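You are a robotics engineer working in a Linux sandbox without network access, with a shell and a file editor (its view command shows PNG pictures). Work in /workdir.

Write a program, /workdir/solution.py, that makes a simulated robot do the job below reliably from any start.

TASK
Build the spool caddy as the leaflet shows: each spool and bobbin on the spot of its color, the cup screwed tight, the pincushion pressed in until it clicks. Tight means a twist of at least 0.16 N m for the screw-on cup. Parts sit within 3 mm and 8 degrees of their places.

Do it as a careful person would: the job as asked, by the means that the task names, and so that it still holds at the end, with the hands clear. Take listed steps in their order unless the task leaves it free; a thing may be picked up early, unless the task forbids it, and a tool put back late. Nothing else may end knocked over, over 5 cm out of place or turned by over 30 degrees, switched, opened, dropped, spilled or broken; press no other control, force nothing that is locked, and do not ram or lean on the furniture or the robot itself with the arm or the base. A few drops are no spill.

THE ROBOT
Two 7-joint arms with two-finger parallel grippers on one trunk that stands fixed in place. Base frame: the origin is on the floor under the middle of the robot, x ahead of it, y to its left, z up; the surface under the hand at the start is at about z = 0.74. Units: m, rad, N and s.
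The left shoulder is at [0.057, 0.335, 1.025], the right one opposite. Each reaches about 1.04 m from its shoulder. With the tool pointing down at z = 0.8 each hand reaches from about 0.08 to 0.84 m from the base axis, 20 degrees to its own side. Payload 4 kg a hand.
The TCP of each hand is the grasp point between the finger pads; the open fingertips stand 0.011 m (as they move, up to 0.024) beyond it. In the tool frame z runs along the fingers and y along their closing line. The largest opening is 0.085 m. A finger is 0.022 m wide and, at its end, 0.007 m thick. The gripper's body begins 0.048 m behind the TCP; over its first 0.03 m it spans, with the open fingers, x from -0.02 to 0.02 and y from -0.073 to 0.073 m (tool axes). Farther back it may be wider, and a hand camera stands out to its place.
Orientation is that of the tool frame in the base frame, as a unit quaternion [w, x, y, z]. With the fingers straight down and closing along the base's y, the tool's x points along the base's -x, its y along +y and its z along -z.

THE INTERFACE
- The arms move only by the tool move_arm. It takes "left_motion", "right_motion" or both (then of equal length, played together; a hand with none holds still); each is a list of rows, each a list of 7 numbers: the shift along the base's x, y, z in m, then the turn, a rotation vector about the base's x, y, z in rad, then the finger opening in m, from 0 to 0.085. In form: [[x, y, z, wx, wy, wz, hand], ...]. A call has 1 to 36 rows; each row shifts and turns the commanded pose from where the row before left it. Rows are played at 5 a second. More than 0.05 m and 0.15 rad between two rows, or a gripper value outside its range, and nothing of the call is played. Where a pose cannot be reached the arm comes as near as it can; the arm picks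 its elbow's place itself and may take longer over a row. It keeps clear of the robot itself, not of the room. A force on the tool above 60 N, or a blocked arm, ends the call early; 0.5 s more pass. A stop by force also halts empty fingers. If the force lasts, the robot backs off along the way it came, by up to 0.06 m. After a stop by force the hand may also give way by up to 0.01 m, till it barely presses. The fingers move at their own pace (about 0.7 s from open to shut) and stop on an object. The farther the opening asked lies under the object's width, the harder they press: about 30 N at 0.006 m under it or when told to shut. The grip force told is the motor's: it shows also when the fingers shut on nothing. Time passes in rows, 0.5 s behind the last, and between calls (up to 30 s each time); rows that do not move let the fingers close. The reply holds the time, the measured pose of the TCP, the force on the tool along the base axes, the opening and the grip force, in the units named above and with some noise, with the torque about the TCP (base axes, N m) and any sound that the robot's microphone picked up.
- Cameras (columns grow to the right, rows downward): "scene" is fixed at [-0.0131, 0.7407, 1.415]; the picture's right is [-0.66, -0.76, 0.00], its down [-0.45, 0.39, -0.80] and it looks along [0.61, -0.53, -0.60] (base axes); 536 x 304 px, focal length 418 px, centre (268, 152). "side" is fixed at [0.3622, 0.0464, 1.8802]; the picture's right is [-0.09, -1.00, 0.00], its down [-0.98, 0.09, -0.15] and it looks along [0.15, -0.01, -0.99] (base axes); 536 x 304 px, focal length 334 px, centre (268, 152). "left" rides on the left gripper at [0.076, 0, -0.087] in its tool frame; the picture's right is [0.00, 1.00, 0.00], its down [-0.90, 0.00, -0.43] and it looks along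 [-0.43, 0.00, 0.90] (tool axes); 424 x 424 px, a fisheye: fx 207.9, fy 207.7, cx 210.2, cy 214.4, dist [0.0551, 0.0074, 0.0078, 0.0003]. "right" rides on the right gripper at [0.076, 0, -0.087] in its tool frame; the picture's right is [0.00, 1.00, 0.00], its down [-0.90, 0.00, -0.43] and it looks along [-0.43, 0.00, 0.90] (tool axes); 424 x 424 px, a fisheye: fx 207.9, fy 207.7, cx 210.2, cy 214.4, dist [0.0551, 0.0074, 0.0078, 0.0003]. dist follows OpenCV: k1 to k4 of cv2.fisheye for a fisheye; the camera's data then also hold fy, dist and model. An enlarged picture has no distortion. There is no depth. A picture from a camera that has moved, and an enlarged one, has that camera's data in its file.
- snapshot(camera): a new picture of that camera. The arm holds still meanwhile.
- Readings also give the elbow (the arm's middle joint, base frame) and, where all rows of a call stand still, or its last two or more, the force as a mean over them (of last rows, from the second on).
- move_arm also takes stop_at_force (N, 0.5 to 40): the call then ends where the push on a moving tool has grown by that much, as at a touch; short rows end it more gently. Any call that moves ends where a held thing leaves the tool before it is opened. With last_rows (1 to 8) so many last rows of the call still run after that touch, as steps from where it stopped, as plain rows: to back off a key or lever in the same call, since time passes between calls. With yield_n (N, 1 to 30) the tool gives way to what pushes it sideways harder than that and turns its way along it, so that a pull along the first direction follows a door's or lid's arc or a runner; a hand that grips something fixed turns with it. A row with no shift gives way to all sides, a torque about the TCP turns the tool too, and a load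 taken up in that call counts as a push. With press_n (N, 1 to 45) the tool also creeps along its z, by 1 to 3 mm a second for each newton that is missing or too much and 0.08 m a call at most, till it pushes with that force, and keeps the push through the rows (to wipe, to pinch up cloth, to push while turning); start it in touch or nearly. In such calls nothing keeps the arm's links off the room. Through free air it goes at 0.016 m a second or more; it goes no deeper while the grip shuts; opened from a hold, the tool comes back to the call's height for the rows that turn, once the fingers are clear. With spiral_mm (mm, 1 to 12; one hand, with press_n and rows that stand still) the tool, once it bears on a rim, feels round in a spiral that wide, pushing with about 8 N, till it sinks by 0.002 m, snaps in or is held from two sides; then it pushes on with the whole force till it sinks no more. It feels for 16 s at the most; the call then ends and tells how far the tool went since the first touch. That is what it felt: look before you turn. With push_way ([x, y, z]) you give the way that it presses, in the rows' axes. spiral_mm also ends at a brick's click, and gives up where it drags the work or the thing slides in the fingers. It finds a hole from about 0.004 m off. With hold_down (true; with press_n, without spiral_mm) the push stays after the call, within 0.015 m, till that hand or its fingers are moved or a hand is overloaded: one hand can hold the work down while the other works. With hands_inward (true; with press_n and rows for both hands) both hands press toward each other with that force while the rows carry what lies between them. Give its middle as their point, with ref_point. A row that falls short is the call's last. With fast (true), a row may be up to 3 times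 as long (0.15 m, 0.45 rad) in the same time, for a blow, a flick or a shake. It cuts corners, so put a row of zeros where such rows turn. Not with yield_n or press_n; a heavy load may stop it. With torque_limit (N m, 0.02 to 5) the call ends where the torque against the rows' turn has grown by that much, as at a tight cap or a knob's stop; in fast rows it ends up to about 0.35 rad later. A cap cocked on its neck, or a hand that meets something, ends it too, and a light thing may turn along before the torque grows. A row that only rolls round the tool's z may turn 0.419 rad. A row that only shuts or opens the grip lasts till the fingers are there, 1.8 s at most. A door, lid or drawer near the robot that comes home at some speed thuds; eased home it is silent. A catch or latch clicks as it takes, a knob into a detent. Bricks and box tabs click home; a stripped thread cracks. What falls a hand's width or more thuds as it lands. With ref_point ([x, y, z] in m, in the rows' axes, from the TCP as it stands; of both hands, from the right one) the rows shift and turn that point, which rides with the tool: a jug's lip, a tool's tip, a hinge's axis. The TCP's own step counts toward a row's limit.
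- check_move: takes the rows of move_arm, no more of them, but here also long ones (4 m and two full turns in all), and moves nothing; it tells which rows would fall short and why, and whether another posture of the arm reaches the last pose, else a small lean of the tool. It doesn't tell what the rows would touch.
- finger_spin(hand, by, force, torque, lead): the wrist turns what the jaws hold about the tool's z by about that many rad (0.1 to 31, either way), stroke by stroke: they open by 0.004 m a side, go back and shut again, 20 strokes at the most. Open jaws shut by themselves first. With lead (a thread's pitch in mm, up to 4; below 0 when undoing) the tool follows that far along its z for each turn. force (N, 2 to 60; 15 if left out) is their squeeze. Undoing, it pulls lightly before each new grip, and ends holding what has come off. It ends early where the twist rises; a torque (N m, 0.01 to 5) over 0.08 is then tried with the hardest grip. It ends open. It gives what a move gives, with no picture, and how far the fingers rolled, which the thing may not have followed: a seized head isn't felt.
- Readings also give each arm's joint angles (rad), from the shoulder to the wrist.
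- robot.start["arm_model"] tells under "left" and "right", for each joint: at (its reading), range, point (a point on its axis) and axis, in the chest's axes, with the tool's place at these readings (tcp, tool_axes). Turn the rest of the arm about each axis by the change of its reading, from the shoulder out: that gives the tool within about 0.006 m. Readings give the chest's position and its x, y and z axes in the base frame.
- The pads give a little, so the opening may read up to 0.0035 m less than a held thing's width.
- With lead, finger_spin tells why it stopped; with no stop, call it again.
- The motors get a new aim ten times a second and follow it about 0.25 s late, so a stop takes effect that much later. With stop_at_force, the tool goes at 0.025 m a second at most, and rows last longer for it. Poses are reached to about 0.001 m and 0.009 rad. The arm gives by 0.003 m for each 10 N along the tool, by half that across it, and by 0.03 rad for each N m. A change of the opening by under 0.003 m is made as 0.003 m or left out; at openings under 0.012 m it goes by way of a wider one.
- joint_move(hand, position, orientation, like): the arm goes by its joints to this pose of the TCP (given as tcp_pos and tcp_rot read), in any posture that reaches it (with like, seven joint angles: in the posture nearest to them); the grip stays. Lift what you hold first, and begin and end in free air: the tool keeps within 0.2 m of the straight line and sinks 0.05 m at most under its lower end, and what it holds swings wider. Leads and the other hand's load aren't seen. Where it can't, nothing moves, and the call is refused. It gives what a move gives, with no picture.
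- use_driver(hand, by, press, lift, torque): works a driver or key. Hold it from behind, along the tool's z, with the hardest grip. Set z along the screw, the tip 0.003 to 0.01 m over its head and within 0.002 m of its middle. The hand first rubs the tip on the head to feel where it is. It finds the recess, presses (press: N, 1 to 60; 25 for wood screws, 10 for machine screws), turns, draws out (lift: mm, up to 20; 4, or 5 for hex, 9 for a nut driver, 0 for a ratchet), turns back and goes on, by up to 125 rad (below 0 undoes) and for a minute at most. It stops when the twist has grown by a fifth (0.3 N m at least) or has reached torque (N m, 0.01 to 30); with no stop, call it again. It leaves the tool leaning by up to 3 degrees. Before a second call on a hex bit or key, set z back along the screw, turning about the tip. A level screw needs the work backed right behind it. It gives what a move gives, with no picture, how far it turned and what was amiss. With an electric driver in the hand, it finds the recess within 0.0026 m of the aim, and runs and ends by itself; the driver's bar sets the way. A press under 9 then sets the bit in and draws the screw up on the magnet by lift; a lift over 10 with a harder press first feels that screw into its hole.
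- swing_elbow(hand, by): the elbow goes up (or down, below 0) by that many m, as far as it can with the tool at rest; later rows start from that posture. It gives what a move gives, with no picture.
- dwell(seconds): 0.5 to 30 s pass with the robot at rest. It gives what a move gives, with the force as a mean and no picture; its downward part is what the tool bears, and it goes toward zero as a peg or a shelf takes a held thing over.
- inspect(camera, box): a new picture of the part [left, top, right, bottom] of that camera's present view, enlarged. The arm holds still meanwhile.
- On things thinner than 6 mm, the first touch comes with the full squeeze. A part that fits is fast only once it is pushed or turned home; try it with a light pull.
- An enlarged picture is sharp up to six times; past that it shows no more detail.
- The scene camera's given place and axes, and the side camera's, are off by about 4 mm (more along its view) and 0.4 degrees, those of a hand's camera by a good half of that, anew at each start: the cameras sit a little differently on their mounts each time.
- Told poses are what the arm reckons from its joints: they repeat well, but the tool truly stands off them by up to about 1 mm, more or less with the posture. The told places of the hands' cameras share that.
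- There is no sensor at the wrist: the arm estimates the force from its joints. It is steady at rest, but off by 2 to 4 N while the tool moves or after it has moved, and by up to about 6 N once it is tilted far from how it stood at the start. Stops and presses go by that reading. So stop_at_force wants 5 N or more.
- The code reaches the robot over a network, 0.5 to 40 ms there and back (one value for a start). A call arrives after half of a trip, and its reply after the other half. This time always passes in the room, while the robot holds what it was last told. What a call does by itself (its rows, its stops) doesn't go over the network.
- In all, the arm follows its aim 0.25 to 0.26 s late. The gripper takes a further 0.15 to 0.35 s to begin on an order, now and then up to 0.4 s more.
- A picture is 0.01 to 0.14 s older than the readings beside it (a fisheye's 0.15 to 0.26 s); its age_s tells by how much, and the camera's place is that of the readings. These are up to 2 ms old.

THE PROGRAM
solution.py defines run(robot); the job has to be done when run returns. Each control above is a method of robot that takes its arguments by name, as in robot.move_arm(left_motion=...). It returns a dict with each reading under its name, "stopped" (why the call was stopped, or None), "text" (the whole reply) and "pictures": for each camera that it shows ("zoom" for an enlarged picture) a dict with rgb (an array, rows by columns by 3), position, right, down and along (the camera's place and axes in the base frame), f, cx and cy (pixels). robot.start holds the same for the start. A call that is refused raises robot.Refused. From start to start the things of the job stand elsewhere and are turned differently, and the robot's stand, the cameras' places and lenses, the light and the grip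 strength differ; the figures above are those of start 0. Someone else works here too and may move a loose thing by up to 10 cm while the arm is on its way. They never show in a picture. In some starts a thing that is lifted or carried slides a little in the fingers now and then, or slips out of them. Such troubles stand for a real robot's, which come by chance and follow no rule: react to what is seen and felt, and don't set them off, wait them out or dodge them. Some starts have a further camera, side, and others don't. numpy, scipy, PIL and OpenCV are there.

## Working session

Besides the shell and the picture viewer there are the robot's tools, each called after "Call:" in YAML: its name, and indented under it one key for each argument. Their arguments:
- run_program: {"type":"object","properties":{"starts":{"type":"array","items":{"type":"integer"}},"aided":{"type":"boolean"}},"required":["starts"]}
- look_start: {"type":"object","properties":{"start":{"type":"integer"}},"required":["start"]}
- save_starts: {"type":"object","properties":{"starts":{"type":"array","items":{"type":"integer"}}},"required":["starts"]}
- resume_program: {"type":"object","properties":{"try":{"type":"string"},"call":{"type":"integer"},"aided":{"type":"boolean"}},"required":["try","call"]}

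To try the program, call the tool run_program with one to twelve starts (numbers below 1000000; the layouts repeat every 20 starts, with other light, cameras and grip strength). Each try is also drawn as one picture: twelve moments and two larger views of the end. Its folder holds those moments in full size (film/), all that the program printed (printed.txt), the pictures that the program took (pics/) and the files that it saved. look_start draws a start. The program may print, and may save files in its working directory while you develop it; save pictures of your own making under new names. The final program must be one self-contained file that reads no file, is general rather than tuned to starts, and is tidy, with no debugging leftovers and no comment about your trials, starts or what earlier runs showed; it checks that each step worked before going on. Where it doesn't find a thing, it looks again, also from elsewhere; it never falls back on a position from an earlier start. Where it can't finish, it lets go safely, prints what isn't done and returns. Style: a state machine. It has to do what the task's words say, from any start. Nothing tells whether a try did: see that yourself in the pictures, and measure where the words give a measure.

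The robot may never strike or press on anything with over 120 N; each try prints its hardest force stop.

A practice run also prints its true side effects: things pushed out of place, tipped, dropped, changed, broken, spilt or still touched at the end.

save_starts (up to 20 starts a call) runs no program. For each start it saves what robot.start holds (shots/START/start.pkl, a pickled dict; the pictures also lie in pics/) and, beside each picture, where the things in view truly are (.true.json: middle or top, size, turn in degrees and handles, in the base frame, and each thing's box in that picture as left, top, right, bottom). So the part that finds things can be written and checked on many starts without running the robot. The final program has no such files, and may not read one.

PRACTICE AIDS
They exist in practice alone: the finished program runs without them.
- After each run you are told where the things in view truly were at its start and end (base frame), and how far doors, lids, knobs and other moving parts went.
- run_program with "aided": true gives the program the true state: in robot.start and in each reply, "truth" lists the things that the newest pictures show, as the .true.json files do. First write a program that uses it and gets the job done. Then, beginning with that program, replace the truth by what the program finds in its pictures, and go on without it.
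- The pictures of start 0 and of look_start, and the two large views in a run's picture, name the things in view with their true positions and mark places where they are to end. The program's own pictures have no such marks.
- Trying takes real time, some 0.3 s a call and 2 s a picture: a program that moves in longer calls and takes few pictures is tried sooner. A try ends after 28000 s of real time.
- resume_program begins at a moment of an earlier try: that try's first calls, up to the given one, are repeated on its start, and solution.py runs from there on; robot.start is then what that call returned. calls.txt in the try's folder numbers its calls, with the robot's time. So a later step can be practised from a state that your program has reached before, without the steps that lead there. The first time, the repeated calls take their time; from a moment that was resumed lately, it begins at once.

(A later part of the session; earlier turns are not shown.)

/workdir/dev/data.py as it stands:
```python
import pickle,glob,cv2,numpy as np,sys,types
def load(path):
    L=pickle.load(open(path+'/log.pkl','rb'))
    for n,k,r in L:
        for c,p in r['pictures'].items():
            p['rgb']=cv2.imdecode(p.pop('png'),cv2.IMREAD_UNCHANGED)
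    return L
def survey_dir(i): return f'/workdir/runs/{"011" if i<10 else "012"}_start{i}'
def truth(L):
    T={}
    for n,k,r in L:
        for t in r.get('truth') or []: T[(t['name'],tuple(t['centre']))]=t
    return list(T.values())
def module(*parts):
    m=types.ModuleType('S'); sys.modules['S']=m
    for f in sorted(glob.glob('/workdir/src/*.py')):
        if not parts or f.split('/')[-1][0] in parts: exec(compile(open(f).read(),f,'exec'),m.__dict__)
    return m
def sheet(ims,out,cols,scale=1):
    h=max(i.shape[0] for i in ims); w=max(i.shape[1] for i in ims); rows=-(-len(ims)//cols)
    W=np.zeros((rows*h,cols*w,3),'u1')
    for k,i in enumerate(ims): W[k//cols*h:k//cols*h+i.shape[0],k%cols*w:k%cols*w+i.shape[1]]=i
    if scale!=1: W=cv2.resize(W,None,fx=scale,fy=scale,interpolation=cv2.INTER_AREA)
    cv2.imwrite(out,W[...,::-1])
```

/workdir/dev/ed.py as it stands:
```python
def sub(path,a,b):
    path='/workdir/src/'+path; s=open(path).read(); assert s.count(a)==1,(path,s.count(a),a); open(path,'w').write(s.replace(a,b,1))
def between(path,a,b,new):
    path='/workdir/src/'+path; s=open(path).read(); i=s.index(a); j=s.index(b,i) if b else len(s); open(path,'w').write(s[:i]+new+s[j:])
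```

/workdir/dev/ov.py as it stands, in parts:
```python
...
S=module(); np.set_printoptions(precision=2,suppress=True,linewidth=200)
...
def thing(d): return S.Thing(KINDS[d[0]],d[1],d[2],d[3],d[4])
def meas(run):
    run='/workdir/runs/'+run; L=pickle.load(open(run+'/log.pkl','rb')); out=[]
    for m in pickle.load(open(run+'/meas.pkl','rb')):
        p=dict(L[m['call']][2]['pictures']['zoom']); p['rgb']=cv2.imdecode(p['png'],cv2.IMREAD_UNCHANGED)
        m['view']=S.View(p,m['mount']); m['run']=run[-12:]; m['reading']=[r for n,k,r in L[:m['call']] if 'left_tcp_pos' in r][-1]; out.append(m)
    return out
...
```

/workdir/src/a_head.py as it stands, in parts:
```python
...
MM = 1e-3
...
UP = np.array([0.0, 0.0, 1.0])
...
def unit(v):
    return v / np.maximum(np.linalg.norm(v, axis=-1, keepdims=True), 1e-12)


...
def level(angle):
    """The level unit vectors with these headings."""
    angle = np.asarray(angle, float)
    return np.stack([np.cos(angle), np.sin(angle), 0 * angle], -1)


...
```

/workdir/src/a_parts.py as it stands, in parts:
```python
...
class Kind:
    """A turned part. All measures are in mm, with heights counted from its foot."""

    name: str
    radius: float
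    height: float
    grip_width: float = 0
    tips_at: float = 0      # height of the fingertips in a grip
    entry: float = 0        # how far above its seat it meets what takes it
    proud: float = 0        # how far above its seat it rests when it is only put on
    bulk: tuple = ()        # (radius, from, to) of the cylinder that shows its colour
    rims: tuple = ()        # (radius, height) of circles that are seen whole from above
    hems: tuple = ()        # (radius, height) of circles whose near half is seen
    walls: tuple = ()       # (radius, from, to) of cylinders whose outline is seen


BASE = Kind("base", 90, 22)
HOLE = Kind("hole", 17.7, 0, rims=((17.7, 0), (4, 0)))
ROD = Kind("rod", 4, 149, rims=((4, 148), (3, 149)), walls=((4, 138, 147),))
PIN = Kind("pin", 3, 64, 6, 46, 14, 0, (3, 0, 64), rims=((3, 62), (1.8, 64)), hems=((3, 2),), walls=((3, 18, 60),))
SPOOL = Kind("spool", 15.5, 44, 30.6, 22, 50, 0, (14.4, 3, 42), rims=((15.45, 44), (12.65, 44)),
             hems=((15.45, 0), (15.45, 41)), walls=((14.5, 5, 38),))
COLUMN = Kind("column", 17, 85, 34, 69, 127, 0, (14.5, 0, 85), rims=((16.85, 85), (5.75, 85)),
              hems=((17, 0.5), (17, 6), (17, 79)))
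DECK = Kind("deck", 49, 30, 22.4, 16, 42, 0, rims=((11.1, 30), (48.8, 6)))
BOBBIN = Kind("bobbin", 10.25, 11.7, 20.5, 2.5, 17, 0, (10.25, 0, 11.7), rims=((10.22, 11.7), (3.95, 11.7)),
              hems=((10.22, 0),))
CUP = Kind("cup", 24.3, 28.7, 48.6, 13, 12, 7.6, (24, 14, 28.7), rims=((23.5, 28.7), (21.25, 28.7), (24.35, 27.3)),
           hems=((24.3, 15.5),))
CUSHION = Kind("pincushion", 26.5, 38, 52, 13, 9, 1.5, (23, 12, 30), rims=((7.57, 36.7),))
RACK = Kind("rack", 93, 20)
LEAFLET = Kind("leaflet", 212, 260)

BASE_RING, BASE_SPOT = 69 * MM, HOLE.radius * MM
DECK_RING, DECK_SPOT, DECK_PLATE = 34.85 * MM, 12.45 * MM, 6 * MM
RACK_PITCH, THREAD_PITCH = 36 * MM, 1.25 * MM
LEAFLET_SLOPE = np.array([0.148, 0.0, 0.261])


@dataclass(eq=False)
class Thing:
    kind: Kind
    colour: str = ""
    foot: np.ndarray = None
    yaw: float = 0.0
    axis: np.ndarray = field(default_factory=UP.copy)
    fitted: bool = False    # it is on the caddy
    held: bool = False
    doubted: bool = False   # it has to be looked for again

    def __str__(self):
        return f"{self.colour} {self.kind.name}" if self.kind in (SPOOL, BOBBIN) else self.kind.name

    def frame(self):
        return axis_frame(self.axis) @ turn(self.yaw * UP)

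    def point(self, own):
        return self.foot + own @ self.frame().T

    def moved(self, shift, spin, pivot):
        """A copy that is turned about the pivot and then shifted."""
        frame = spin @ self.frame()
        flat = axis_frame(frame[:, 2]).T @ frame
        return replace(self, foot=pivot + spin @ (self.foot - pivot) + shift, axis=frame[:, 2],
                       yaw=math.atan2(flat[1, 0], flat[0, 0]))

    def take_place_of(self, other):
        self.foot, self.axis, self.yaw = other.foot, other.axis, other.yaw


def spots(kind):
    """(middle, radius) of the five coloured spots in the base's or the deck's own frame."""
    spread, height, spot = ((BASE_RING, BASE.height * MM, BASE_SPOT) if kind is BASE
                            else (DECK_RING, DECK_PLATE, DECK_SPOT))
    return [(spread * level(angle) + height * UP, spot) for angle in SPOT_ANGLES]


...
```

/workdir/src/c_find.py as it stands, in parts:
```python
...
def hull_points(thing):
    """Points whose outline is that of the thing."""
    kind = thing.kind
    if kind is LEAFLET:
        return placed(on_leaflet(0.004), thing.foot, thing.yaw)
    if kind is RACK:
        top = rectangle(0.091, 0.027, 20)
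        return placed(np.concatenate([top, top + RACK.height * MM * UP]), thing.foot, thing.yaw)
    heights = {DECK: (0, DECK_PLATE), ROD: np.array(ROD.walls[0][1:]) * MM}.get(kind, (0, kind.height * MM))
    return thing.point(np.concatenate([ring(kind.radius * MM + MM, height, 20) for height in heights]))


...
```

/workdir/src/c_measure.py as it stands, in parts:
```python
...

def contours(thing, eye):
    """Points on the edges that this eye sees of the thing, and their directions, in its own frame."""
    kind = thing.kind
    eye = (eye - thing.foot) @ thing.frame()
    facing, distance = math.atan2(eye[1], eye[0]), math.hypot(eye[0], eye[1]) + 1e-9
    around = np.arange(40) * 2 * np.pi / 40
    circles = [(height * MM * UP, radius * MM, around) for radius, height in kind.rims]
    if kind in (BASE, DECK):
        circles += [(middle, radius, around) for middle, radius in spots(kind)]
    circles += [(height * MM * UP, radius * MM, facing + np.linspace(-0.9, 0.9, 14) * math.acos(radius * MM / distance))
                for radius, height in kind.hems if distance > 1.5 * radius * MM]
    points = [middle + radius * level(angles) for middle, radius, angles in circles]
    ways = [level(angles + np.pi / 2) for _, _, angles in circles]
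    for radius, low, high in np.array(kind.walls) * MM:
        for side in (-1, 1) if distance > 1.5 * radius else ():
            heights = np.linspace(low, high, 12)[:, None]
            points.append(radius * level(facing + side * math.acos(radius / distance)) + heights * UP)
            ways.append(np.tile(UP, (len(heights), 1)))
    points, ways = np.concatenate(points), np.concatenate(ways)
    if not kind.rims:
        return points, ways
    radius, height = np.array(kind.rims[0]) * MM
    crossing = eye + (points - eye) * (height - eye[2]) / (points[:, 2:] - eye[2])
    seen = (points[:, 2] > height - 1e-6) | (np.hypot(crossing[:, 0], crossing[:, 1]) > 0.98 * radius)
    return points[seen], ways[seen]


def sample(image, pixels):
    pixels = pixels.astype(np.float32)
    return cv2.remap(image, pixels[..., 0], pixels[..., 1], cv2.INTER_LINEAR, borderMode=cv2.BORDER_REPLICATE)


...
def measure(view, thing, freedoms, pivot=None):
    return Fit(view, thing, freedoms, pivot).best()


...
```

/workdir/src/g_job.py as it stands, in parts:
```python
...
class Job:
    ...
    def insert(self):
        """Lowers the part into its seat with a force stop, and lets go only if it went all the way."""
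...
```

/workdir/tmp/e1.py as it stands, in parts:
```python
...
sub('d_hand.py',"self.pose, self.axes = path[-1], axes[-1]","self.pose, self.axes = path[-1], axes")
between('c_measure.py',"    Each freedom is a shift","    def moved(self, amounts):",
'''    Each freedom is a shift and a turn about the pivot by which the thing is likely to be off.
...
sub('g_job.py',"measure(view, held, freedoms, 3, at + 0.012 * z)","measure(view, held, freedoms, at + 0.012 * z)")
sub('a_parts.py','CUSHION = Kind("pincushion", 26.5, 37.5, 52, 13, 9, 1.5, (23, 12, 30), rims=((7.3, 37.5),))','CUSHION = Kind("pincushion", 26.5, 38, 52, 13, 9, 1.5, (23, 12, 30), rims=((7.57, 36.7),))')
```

View /workdir/tmp/a.png

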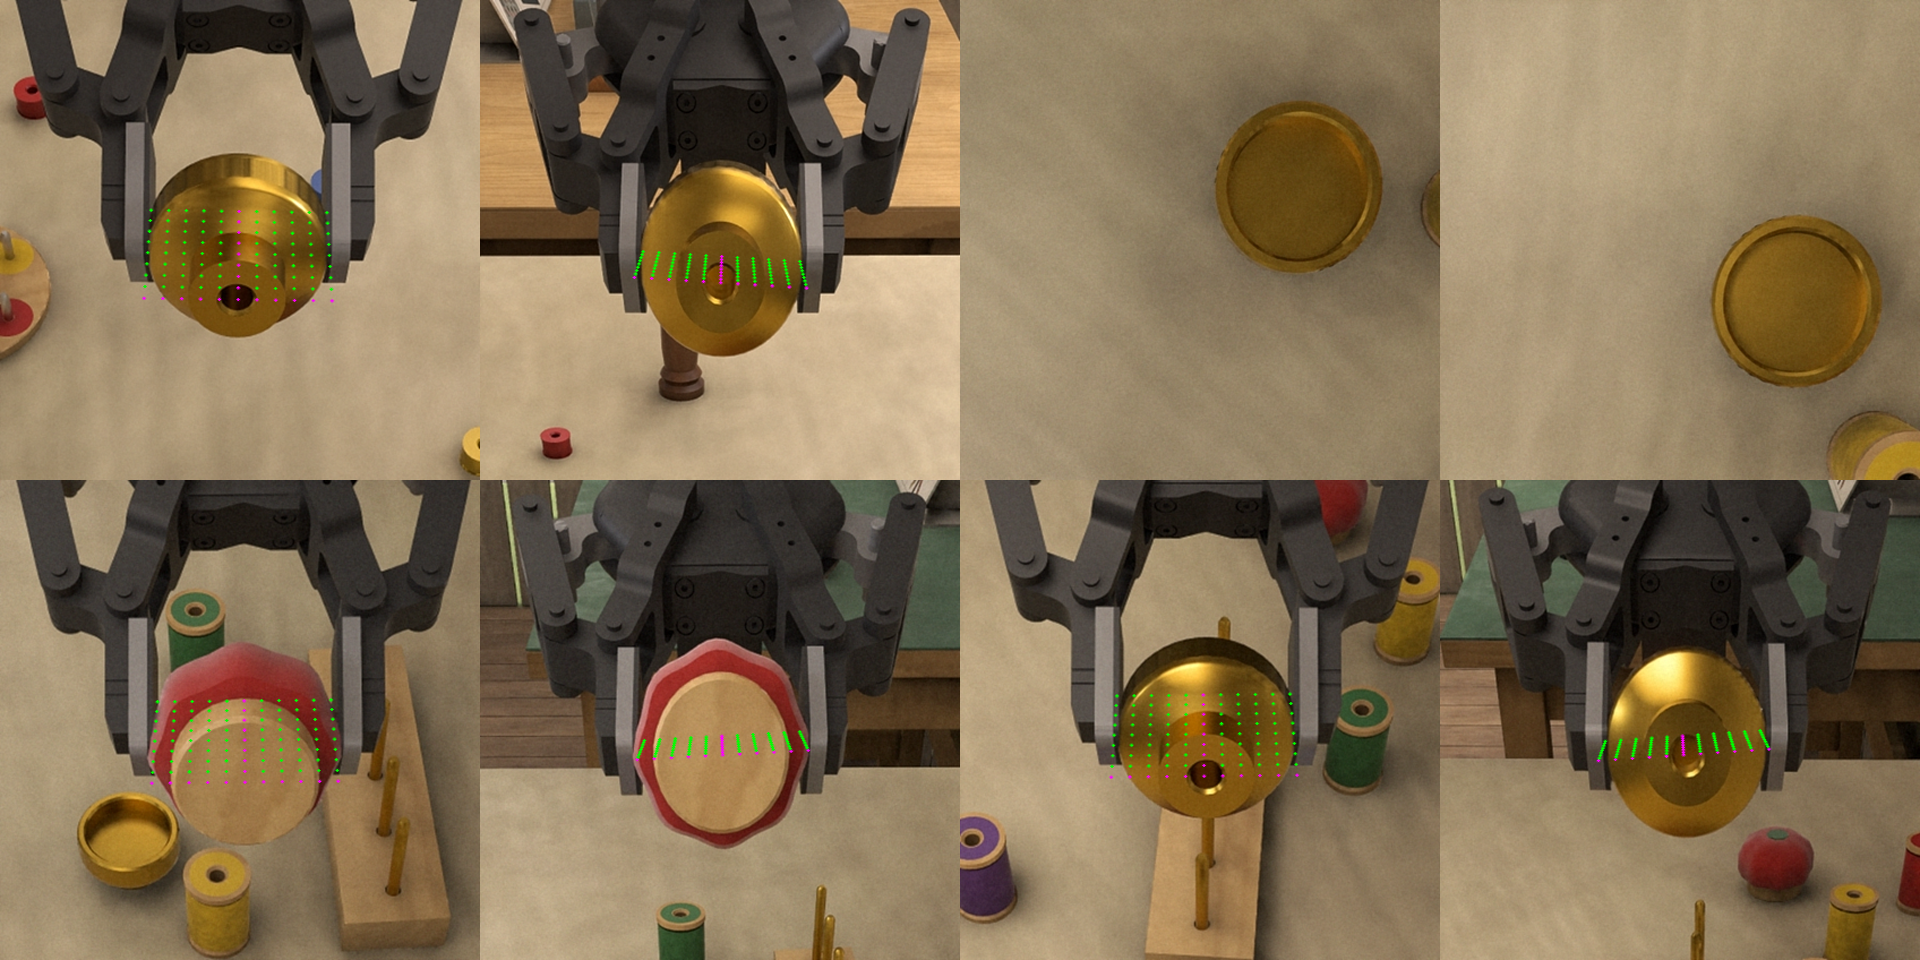

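```bash
cd /workdir && cp -r src src_016 && cat > tmp/e2.py <<'EOF'
import sys; sys.path.insert(0,'dev')
from ed import *
between('a_parts.py','    bulk: tuple = ()','BASE_RING, BASE_SPOT',
'''    bulk: tuple = ()        # (radius, from, to) of the cylinder that shows its colour
    profile: tuple = ()     # (radius, height) along its outline
    rims: tuple = ()        # (radius, height) of the circles that show as edges
    rests: tuple = ()       # the leans, in rad, at which it may lie after a fall
    rights: float = 0       # the lean from which it tips towards upright when it is let go

    def depth(self, lean):
        """How far the lowest point lies under the foot, in m."""
        return max(radius * math.sin(lean) - height * math.cos(lean) for radius, height in self.profile) * MM


def two_ended(name, radius, height, *measures, profile, rims, rights):
    """A kind whose ends are alike, from the outline and the rims of its lower half."""
    def whole(half):
        return half + tuple((r, height - h) for r, h in half[::-1])

    return Kind(name, radius, height, *measures, whole(profile), whole(rims), (np.pi / 2,), rights)


BASE = Kind("base", 90, 22)
HOLE = Kind("hole", 17.7, 0, rims=((17.7, 0), (4, 0)))
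ROD = Kind("rod", 4, 149, profile=((4, 137), (4, 148), (3, 149)), rims=((4, 148), (3, 149)))
PIN = two_ended("pin", 3, 64, 6, 46, 14, 0, (3, 0, 64), profile=((1.8, 0), (3, 2)), rims=((1.8, 0), (3, 2)), rights=0)
SPOOL = two_ended("spool", 15.5, 44, 30.6, 22, 50, 0, (14.4, 3, 42), profile=((15.45, 0), (15.45, 3), (14.5, 3.1)),
                  rims=((12.65, 0), (15.45, 0), (15.45, 3)), rights=0.25)
COLUMN = two_ended("column", 17, 85, 34, 69, 127, 0, (14.5, 0, 85),
                   profile=((16.85, 0), (17, 6), (13, 9), (15, 12.5), (10.7, 18), (12.3, 30), (13, 42)),
                   rims=((5.75, 0), (16.85, 0), (17, 6)), rights=0.1)
BOBBIN = two_ended("bobbin", 10.25, 11.7, 20.5, 2.5, 17, 0, (10.25, 0, 11.7), profile=((10.22, 0), (9.7, 1.2)),
                   rims=((3.95, 0), (10.22, 0)), rights=0.55)
DECK = Kind("deck", 49, 30, 22.4, 16, 42, 0, profile=((48.8, 0), (48.8, 6), (11.1, 6.1), (11.1, 30)),
            rims=((11.1, 30), (48.8, 6)))
CUP = Kind("cup", 24.3, 28.7, 48.6, 13, 12, 7.6, (24, 14, 28.7),
           profile=((12.3, 0), (12.3, 3), (8, 4), (8, 11), (24.3, 15.5), (24.35, 27.3), (23.5, 28.7)),
           rims=((4.5, 0), (12.3, 0), (24.3, 15.5), (24.35, 27.3), (23.5, 28.7), (21.25, 28.7)),
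           rests=(0.7, np.pi / 2, np.pi), rights=1.6)
CUSHION = Kind("pincushion", 26.5, 38, 52, 13, 9, 1.5, (23, 12, 30),
               profile=((18.7, 0), (20.3, 1.5), (20.3, 9), (24.5, 15), (26, 22), (23.5, 29), (17, 34), (7.57, 36.7)),
               rims=((18.7, 0), (20.3, 1.5), (7.57, 36.7)), rests=(1.1, np.pi / 2, np.pi), rights=1.2)
RACK = Kind("rack", 93, 20)
LEAFLET = Kind("leaflet", 212, 260)
TWO_ENDED = (PIN, SPOOL, COLUMN, BOBBIN)

''')
sub('a_parts.py','''    fitted: bool = False    # it is on the caddy
''','''    sunk: float = 0.0       # how deep its foot is hidden in what takes it
    fitted: bool = False    # it is on the caddy
''')
between('c_measure.py','def contours(','def sample(',
'''def contours(thing, eye):
    """Points on the edges that this eye sees of the thing, and their directions, in its own frame."""
    kind = thing.kind
    eye = (eye - thing.foot) @ thing.frame()
    circles = [(height * MM * UP, radius * MM) for radius, height in kind.rims]
    points, ways = [], []
    for middle, radius in circles + (spots(kind) if kind in (BASE, DECK) else []):
        around = np.linspace(0, 2 * np.pi, int(np.clip(7 * radius / MM, 18, 40)), endpoint=False)
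        points.append(middle + radius * level(around))
        ways.append(level(around + np.pi / 2))
    if not kind.profile:
        return np.concatenate(points), np.concatenate(ways)
    radii, heights = np.array(kind.profile).T * MM
    stations = np.arange(heights[0] + MM, heights[-1], max(np.ptp(heights) / 24, 1.5 * MM))[:, None]
    widths, wider = (np.interp(stations + rise, heights, radii) for rise in (0, 1e-5))
    slopes = (wider - widths) / 1e-5
    cosines = (widths + slopes * (eye[2] - stations)) / (math.hypot(*eye[:2]) + 1e-9)
    grazed = np.abs(cosines[:, 0]) < 0.9
    for side in (-1, 1):
        out = level(math.atan2(eye[1], eye[0]) + side * np.arccos(cosines[grazed, 0]))
        points.append(widths[grazed] * out + stations[grazed] * UP)
        ways.append(unit(slopes[grazed] * out + UP))
    points, ways = np.concatenate(points), np.concatenate(ways)
    sights = points[:, None] + unit(eye - points)[:, None] * np.arange(1, 100, 1.5)[:, None] * MM
    solid = np.interp(sights[..., 2], heights, radii, left=0, right=0) - 0.2 * MM
    seen = (np.hypot(sights[..., 0], sights[..., 1]) > solid).all(1) & (points[:, 2] >= thing.sunk)
    return points[seen], ways[seen]


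''')
sub('c_find.py',"ROD: np.array(ROD.walls[0][1:]) * MM}","ROD: (ROD.profile[0][1] * MM, ROD.height * MM)}")
EOF
python3 tmp/e2.py
cat > dev/regress.py <<'EOF'
# re-run all logged measurements; compare with logged result (at the top for standing pins)
import sys,time; sys.path.insert(0,'/workdir/dev')
from ov import *
from collections import defaultdict
Q=defaultdict(list); t0=time.time(); n=0
for run in sys.argv[1:]:
    for m in meas(run):
        held=m['state']=='aim' and m['pivot'] is not None and len(m['freedoms'])==4
        g=thing(m['guess']); own=np.zeros(3)
        if g.kind is S.PIN and not held: g.sunk=0.014; own=S.UP*(0.046 if m['state']=='approach' else 0.064)
        if m['guess'][0]=='base' or n>9999: continue
        try: r=S.measure(m['view'],g,m['freedoms'],m['pivot'])
        except S.Trouble as e: print(run,m['call'],e); continue
        n+=1; d=(r.thing.point(own)-thing(m['found']).point(own))*1000; e=(r.thing.foot-g.foot)*1000
        key=(m['guess'][0],'held' if held else m['state']); Q[key].append((r.quality,m['quality'],np.linalg.norm(d[:2]),d[2],np.linalg.norm(e[:2]),e[2],np.hypot(*r.thing.axis[:2])))
for k in sorted(Q):
    q=np.array(Q[k]); P=lambda i,p:np.percentile(q[:,i],p); print(*k,len(q),'q',P(0,[0,10,50]),'was',P(1,50).round(2),'dxy',P(2,[50,90]),'dz',P(3,[10,90]),'vs guess xy',P(4,[50,90]),'z',P(5,[10,50,90]),'lean',P(6,[50,90]) if k[0]=='pin' else '')
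print((time.time()-t0)/n)
EOF
python3 dev/regress.py 016_start6 016_start7 016_start9 016_start11 016_start12
```

```text
bobbin approach 26 q [0.69 0.76 0.83] was 0.94 dxy [0.01 0.02] dz [-0.01  0.02] vs guess xy [2.59 4.01] z [-0.21 -0.02  0.09] lean 
bobbin check 25 q [0.77 0.81 0.84] was 0.96 dxy [0.03 0.08] dz [0.02 0.2 ] vs guess xy [0.52 1.12] z [-0.33 -0.01  0.53] lean 
bobbin held 26 q [0.77 0.8  0.83] was 0.87 dxy [0.04 0.96] dz [-0.16  0.94] vs guess xy [0.52 1.  ] z [-1.51 -0.58 -0.16] lean 
column approach 5 q [0.88 0.89 0.91] was 0.9 dxy [0.03 0.04] dz [-0.03  0.03] vs guess xy [1.61 4.39] z [-0.08  0.    0.1 ] lean 
column check 5 q [0.8  0.81 0.85] was 0.88 dxy [0.02 0.04] dz [-0.03  0.08] vs guess xy [0.63 0.81] z [-0.47  0.28  0.67] lean 
column held 5 q [0.69 0.7  0.75] was 0.8 dxy [0.08 0.96] dz [-0.34  0.04] vs guess xy [0.7  1.84] z [-6.13 -0.12  0.02] lean 
cup aim 9 q [0.79 0.85 0.89] was 0.93 dxy [0.01 0.02] dz [-0.02  0.02] vs guess xy [0.67 1.13] z [-0.07  0.22  0.32] lean 
cup approach 6 q [0.86 0.87 0.9 ] was 0.93 dxy [0.02 0.03] dz [-0.04  0.03] vs guess xy [2.69 3.62] z [-0.22 -0.02  0.28] lean 
cup check 5 q [0.83 0.84 0.86] was 0.87 dxy [0.02 0.04] dz [-0.06  0.07] vs guess xy [0.46 0.6 ] z [-0.1   0.56  1.01] lean 
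cup held 5 q [0.78 0.8  0.84] was 0.9 dxy [0.13 0.68] dz [0.01 0.61] vs guess xy [0.43 0.65] z [-0.36  0.47  0.69] lean 
cup screw 10 q [0.84 0.85 0.89] was 0.9 dxy [0.02 0.04] dz [-0.05  0.09] vs guess xy [0.51 1.04] z [-0.27  0.03  1.02] lean 
deck aim 25 q [0.8  0.81 0.88] was 0.88 dxy [0.02 0.03] dz [-0.04  0.03] vs guess xy [0.52 1.35] z [-0.43 -0.16  0.06] lean 
deck approach 7 q [0.87 0.88 0.92] was 0.91 dxy [0.02 0.05] dz [-0.07 -0.03] vs guess xy [2.27 4.22] z [-0.33 -0.29  0.24] lean 
deck check 9 q [0.89 0.89 0.94] was 0.95 dxy [0.01 0.03] dz [-0.02  0.03] vs guess xy [0.5  0.65] z [-0.74 -0.54  0.22] lean 
deck held 6 q [0.41 0.56 0.74] was 0.7 dxy [0.05 0.12] dz [-0.2   0.02] vs guess xy [0.41 1.04] z [-1.02 -0.17  0.02] lean 
deck turn_deck 4 q [0.86 0.87 0.91] was 0.91 dxy [0.02 0.03] dz [-0.02  0.03] vs guess xy [0.76 1.48] z [-0.39 -0.23  0.22] lean 
hole aim 34 q [0.59 0.73 1.  ] was 1.0 dxy [0.01 0.01] dz [-0.02 -0.01] vs guess xy [0.36 1.07] z [-0.1   0.02  0.13] lean 
pin aim 27 q [0.75 0.81 0.89] was 0.77 dxy [0.01 0.05] dz [-0.03  0.04] vs guess xy [0.4  0.58] z [-0.09 -0.05  0.  ] lean [0.01 0.01]
pin approach 25 q [0.75 0.78 0.85] was 0.69 dxy [0.25 0.48] dz [-0.01  0.02] vs guess xy [2.5  3.93] z [-0.09 -0.07 -0.05] lean [0.01 0.03]
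pin check 25 q [0.83 0.84 0.88] was 0.77 dxy [0.07 0.19] dz [-0.46  0.14] vs guess xy [0.37 0.65] z [-0.98 -0.62 -0.18] lean [0.01 0.02]
pin held 36 q [0.55 0.59 0.69] was 0.67 dxy [0.14 2.02] dz [-4.   0.7] vs guess xy [0.37 0.74] z [-3.2  -0.86  0.13] lean [0.   0.01]
pincushion approach 5 q [0.82 0.84 0.9 ] was 0.6 dxy [0.43 0.58] dz [-0.16 -0.04] vs guess xy [2.11 3.06] z [-0.03 -0.01  0.12] lean 
pincushion check 10 q [0.75 0.76 0.82] was 0.68 dxy [0.53 0.66] dz [-1.12 -0.51] vs guess xy [0.65 1.8 ] z [-0.56  0.65  1.27] lean 
pincushion held 9 q [0.71 0.72 0.75] was 0.88 dxy [1.08 1.81] dz [-1.05  1.22] vs guess xy [1.24 1.74] z [0.73 1.15 1.4 ] lean 
rod aim 16 q [0.73 0.83 0.94] was 0.93 dxy [0.02 0.05] dz [0.01 0.05] vs guess xy [0.72 1.13] z [-0.1  -0.05 -0.01] lean 
spool approach 26 q [0.84 0.88 0.93] was 0.94 dxy [0.02 0.03] dz [-0.04  0.05] vs guess xy [2.38 3.91] z [-0.15 -0.01  0.23] lean 
spool check 25 q [0.87 0.89 0.91] was 0.91 dxy [0.04 0.07] dz [-0.08  0.17] vs guess xy [0.72 1.02] z [-0.4   0.06  0.37] lean 
spool held 27 q [0.8  0.8  0.84] was 0.86 dxy [0.03 0.15] dz [-0.03  0.09] vs guess xy [0.36 1.23] z [-0.67 -0.28  0.51] lean 
0.20384342891098953
```

```bash
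cd /workdir && ls && wc -l src/* && cat build.sh && cat src/a_head* src/a_parts*
```

```text
build.sh
dev
pics
runs
shots
solution.py
src
src_016
start0
tmp
   72 src/a_head.py
  123 src/a_parts.py
   45 src/b_view.py
  198 src/c_find.py
  184 src/c_measure.py
   14 src/d_a_shape.py
  149 src/d_hand.py
  187 src/e_plan.py
   93 src/f_scene.py
  440 src/g_job.py
 1505 total
#!/bin/sh
# usage: build.sh [dev]
cd /workdir; export LC_ALL=C
if [ "$1" = dev ]; then cat src/*.py dev/rec.py dev/tail.py > solution.py; else cat src/*.py > solution.py; fi
python3 -m py_compile solution.py && rm -rf __pycache__
"""Builds the spool caddy: pins, spools, column, deck, bobbins, cup and pincushion.

The hand cameras map the table, every part is measured again before it is gripped and while it
is held, and every fit is made with a force stop and checked before the fingers let go.
"""
import math
from collections import Counter
from dataclasses import dataclass, field, replace
from enum import Enum, auto

import cv2
import numpy as np
from scipy.optimize import least_squares
from scipy.spatial.transform import Rotation

MM = 1e-3
TABLE = 0.74
UP = np.array([0.0, 0.0, 1.0])


class Trouble(Exception):
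    """A step did not come out as it should."""


def wrap(angle):
    return (angle + np.pi) % (2 * np.pi) - np.pi


def unit(v):
    return v / np.maximum(np.linalg.norm(v, axis=-1, keepdims=True), 1e-12)


def dot(a, b):
    return (a * b).sum(-1)


def level(angle):
    """The level unit vectors with these headings."""
    angle = np.asarray(angle, float)
    return np.stack([np.cos(angle), np.sin(angle), 0 * angle], -1)


def turn(vector):
    return Rotation.from_rotvec(vector).as_matrix()


def frames(poses):
    """Tool axes of poses (x, y, z, heading, tilt).

    The heading points to the camera's side of the hand, and the fingers lean that way by the tilt.
    """
    ahead, tilt = level(poses[..., 3]), poses[..., 4:5]
    x = ahead * np.cos(tilt) + UP * np.sin(tilt)
    z = ahead * np.sin(tilt) - UP * np.cos(tilt)
    return np.stack([x, np.cross(z, x), z], -1)


def through(corners, step, angle):
    """Poses along straight lines through these poses, at most so far apart."""
    path = [corners[0]]
    for corner in corners[1:]:
        way = corner - path[-1]
        count = max(np.linalg.norm(way[:3]) / step, np.linalg.norm(way[3:]) / angle, 1)
        path.extend(np.linspace(path[-1], corner, math.ceil(count) + 1)[1:])


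def fingertip(opening):
    """How far the fingertips stand beyond the TCP."""
    return math.sqrt(0.057 ** 2 - (opening / 2 - 0.0052) ** 2) - 0.0325


# ---------------------------------------------------------------- the kit, as the leaflet shows it

COLOURS = ("red", "yellow", "green", "blue", "purple")
SPOT_ANGLES = np.arange(5) * 2 * np.pi / 5
DECK_TURN = np.pi / 5


@dataclass(frozen=True)
class Kind:
    """A turned part. All measures are in mm, with heights counted from its foot."""

    name: str
    radius: float
    height: float
    grip_width: float = 0
    tips_at: float = 0      # height of the fingertips in a grip
    entry: float = 0        # how far above its seat it meets what takes it
    proud: float = 0        # how far above its seat it rests when it is only put on
    bulk: tuple = ()        # (radius, from, to) of the cylinder that shows its colour
    profile: tuple = ()     # (radius, height) along its outline
    rims: tuple = ()        # (radius, height) of the circles that show as edges
    rests: tuple = ()       # the leans, in rad, at which it may lie after a fall
    rights: float = 0       # the lean from which it tips towards upright when it is let go

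    def depth(self, lean):
        """How far the lowest point lies under the foot, in m."""
        return max(radius * math.sin(lean) - height * math.cos(lean) for radius, height in self.profile) * MM


def two_ended(name, radius, height, *measures, profile, rims, rights):
    """A kind whose ends are alike, from the outline and the rims of its lower half."""
    def whole(half):
        return half + tuple((r, height - h) for r, h in half[::-1])

    return Kind(name, radius, height, *measures, whole(profile), whole(rims), (np.pi / 2,), rights)


BASE = Kind("base", 90, 22)
HOLE = Kind("hole", 17.7, 0, rims=((17.7, 0), (4, 0)))
ROD = Kind("rod", 4, 149, profile=((4, 137), (4, 148), (3, 149)), rims=((4, 148), (3, 149)))
PIN = two_ended("pin", 3, 64, 6, 46, 14, 0, (3, 0, 64), profile=((1.8, 0), (3, 2)), rims=((1.8, 0), (3, 2)), rights=0)
SPOOL = two_ended("spool", 15.5, 44, 30.6, 22, 50, 0, (14.4, 3, 42), profile=((15.45, 0), (15.45, 3), (14.5, 3.1)),
                  rims=((12.65, 0), (15.45, 0), (15.45, 3)), rights=0.25)
COLUMN = two_ended("column", 17, 85, 34, 69, 127, 0, (14.5, 0, 85),
                   profile=((16.85, 0), (17, 6), (13, 9), (15, 12.5), (10.7, 18), (12.3, 30), (13, 42)),
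                   rims=((5.75, 0), (16.85, 0), (17, 6)), rights=0.1)
BOBBIN = two_ended("bobbin", 10.25, 11.7, 20.5, 2.5, 17, 0, (10.25, 0, 11.7), profile=((10.22, 0), (9.7, 1.2)),
                   rims=((3.95, 0), (10.22, 0)), rights=0.55)
DECK = Kind("deck", 49, 30, 22.4, 16, 42, 0, profile=((48.8, 0), (48.8, 6), (11.1, 6.1), (11.1, 30)),
            rims=((11.1, 30), (48.8, 6)))
CUP = Kind("cup", 24.3, 28.7, 48.6, 13, 12, 7.6, (24, 14, 28.7),
           profile=((12.3, 0), (12.3, 3), (8, 4), (8, 11), (24.3, 15.5), (24.35, 27.3), (23.5, 28.7)),
           rims=((4.5, 0), (12.3, 0), (24.3, 15.5), (24.35, 27.3), (23.5, 28.7), (21.25, 28.7)),
           rests=(0.7, np.pi / 2, np.pi), rights=1.6)
CUSHION = Kind("pincushion", 26.5, 38, 52, 13, 9, 1.5, (23, 12, 30),
               profile=((18.7, 0), (20.3, 1.5), (20.3, 9), (24.5, 15), (26, 22), (23.5, 29), (17, 34), (7.57, 36.7)),
               rims=((18.7, 0), (20.3, 1.5), (7.57, 36.7)), rests=(1.1, np.pi / 2, np.pi), rights=1.2)
RACK = Kind("rack", 93, 20)
LEAFLET = Kind("leaflet", 212, 260)
TWO_ENDED = (PIN, SPOOL, COLUMN, BOBBIN)

BASE_RING, BASE_SPOT = 69 * MM, HOLE.radius * MM
DECK_RING, DECK_SPOT, DECK_PLATE = 34.85 * MM, 12.45 * MM, 6 * MM
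RACK_PITCH, THREAD_PITCH = 36 * MM, 1.25 * MM
LEAFLET_SLOPE = np.array([0.148, 0.0, 0.261])


@dataclass(eq=False)
class Thing:
    kind: Kind
    colour: str = ""
    foot: np.ndarray = None
    yaw: float = 0.0
    axis: np.ndarray = field(default_factory=UP.copy)
    sunk: float = 0.0       # how deep its foot is hidden in what takes it
    fitted: bool = False    # it is on the caddy
    held: bool = False
    doubted: bool = False   # it has to be looked for again

    def __str__(self):
        return f"{self.colour} {self.kind.name}" if self.kind in (SPOOL, BOBBIN) else self.kind.name

    def frame(self):
        return axis_frame(self.axis) @ turn(self.yaw * UP)

    def point(self, own):
        return self.foot + own @ self.frame().T

    def moved(self, shift, spin, pivot):
        """A copy that is turned about the pivot and then shifted."""
        frame = spin @ self.frame()
        flat = axis_frame(frame[:, 2]).T @ frame
        return replace(self, foot=pivot + spin @ (self.foot - pivot) + shift, axis=frame[:, 2],
                       yaw=math.atan2(flat[1, 0], flat[0, 0]))

    def take_place_of(self, other):
        self.foot, self.axis, self.yaw = other.foot, other.axis, other.yaw


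def spots(kind):
    """(middle, radius) of the five coloured spots in the base's or the deck's own frame."""
    spread, height, spot = ((BASE_RING, BASE.height * MM, BASE_SPOT) if kind is BASE
                            else (DECK_RING, DECK_PLATE, DECK_SPOT))
    return [(spread * level(angle) + height * UP, spot) for angle in SPOT_ANGLES]


def axis_frame(axis):
    """The shortest turn that takes the upright to this axis."""
    pivot = np.cross(UP, axis)
    return turn(unit(pivot + [1e-9, 0, 0]) * math.atan2(np.linalg.norm(pivot), axis[2]))


def placed(points, feet, yaws):
    """Points of a thing's own frame, for each of its supposed places."""
    yaws = np.asarray(yaws)[..., None]
    return (feet[..., None, :] + points[:, :1] * level(yaws) + points[:, 1:2] * level(yaws + np.pi / 2)
            + points[:, 2:] * UP)


def ring(radius, height, count, centre=0.0):
    return centre + radius * level(np.arange(count) * 2 * np.pi / count) + height * UP
```

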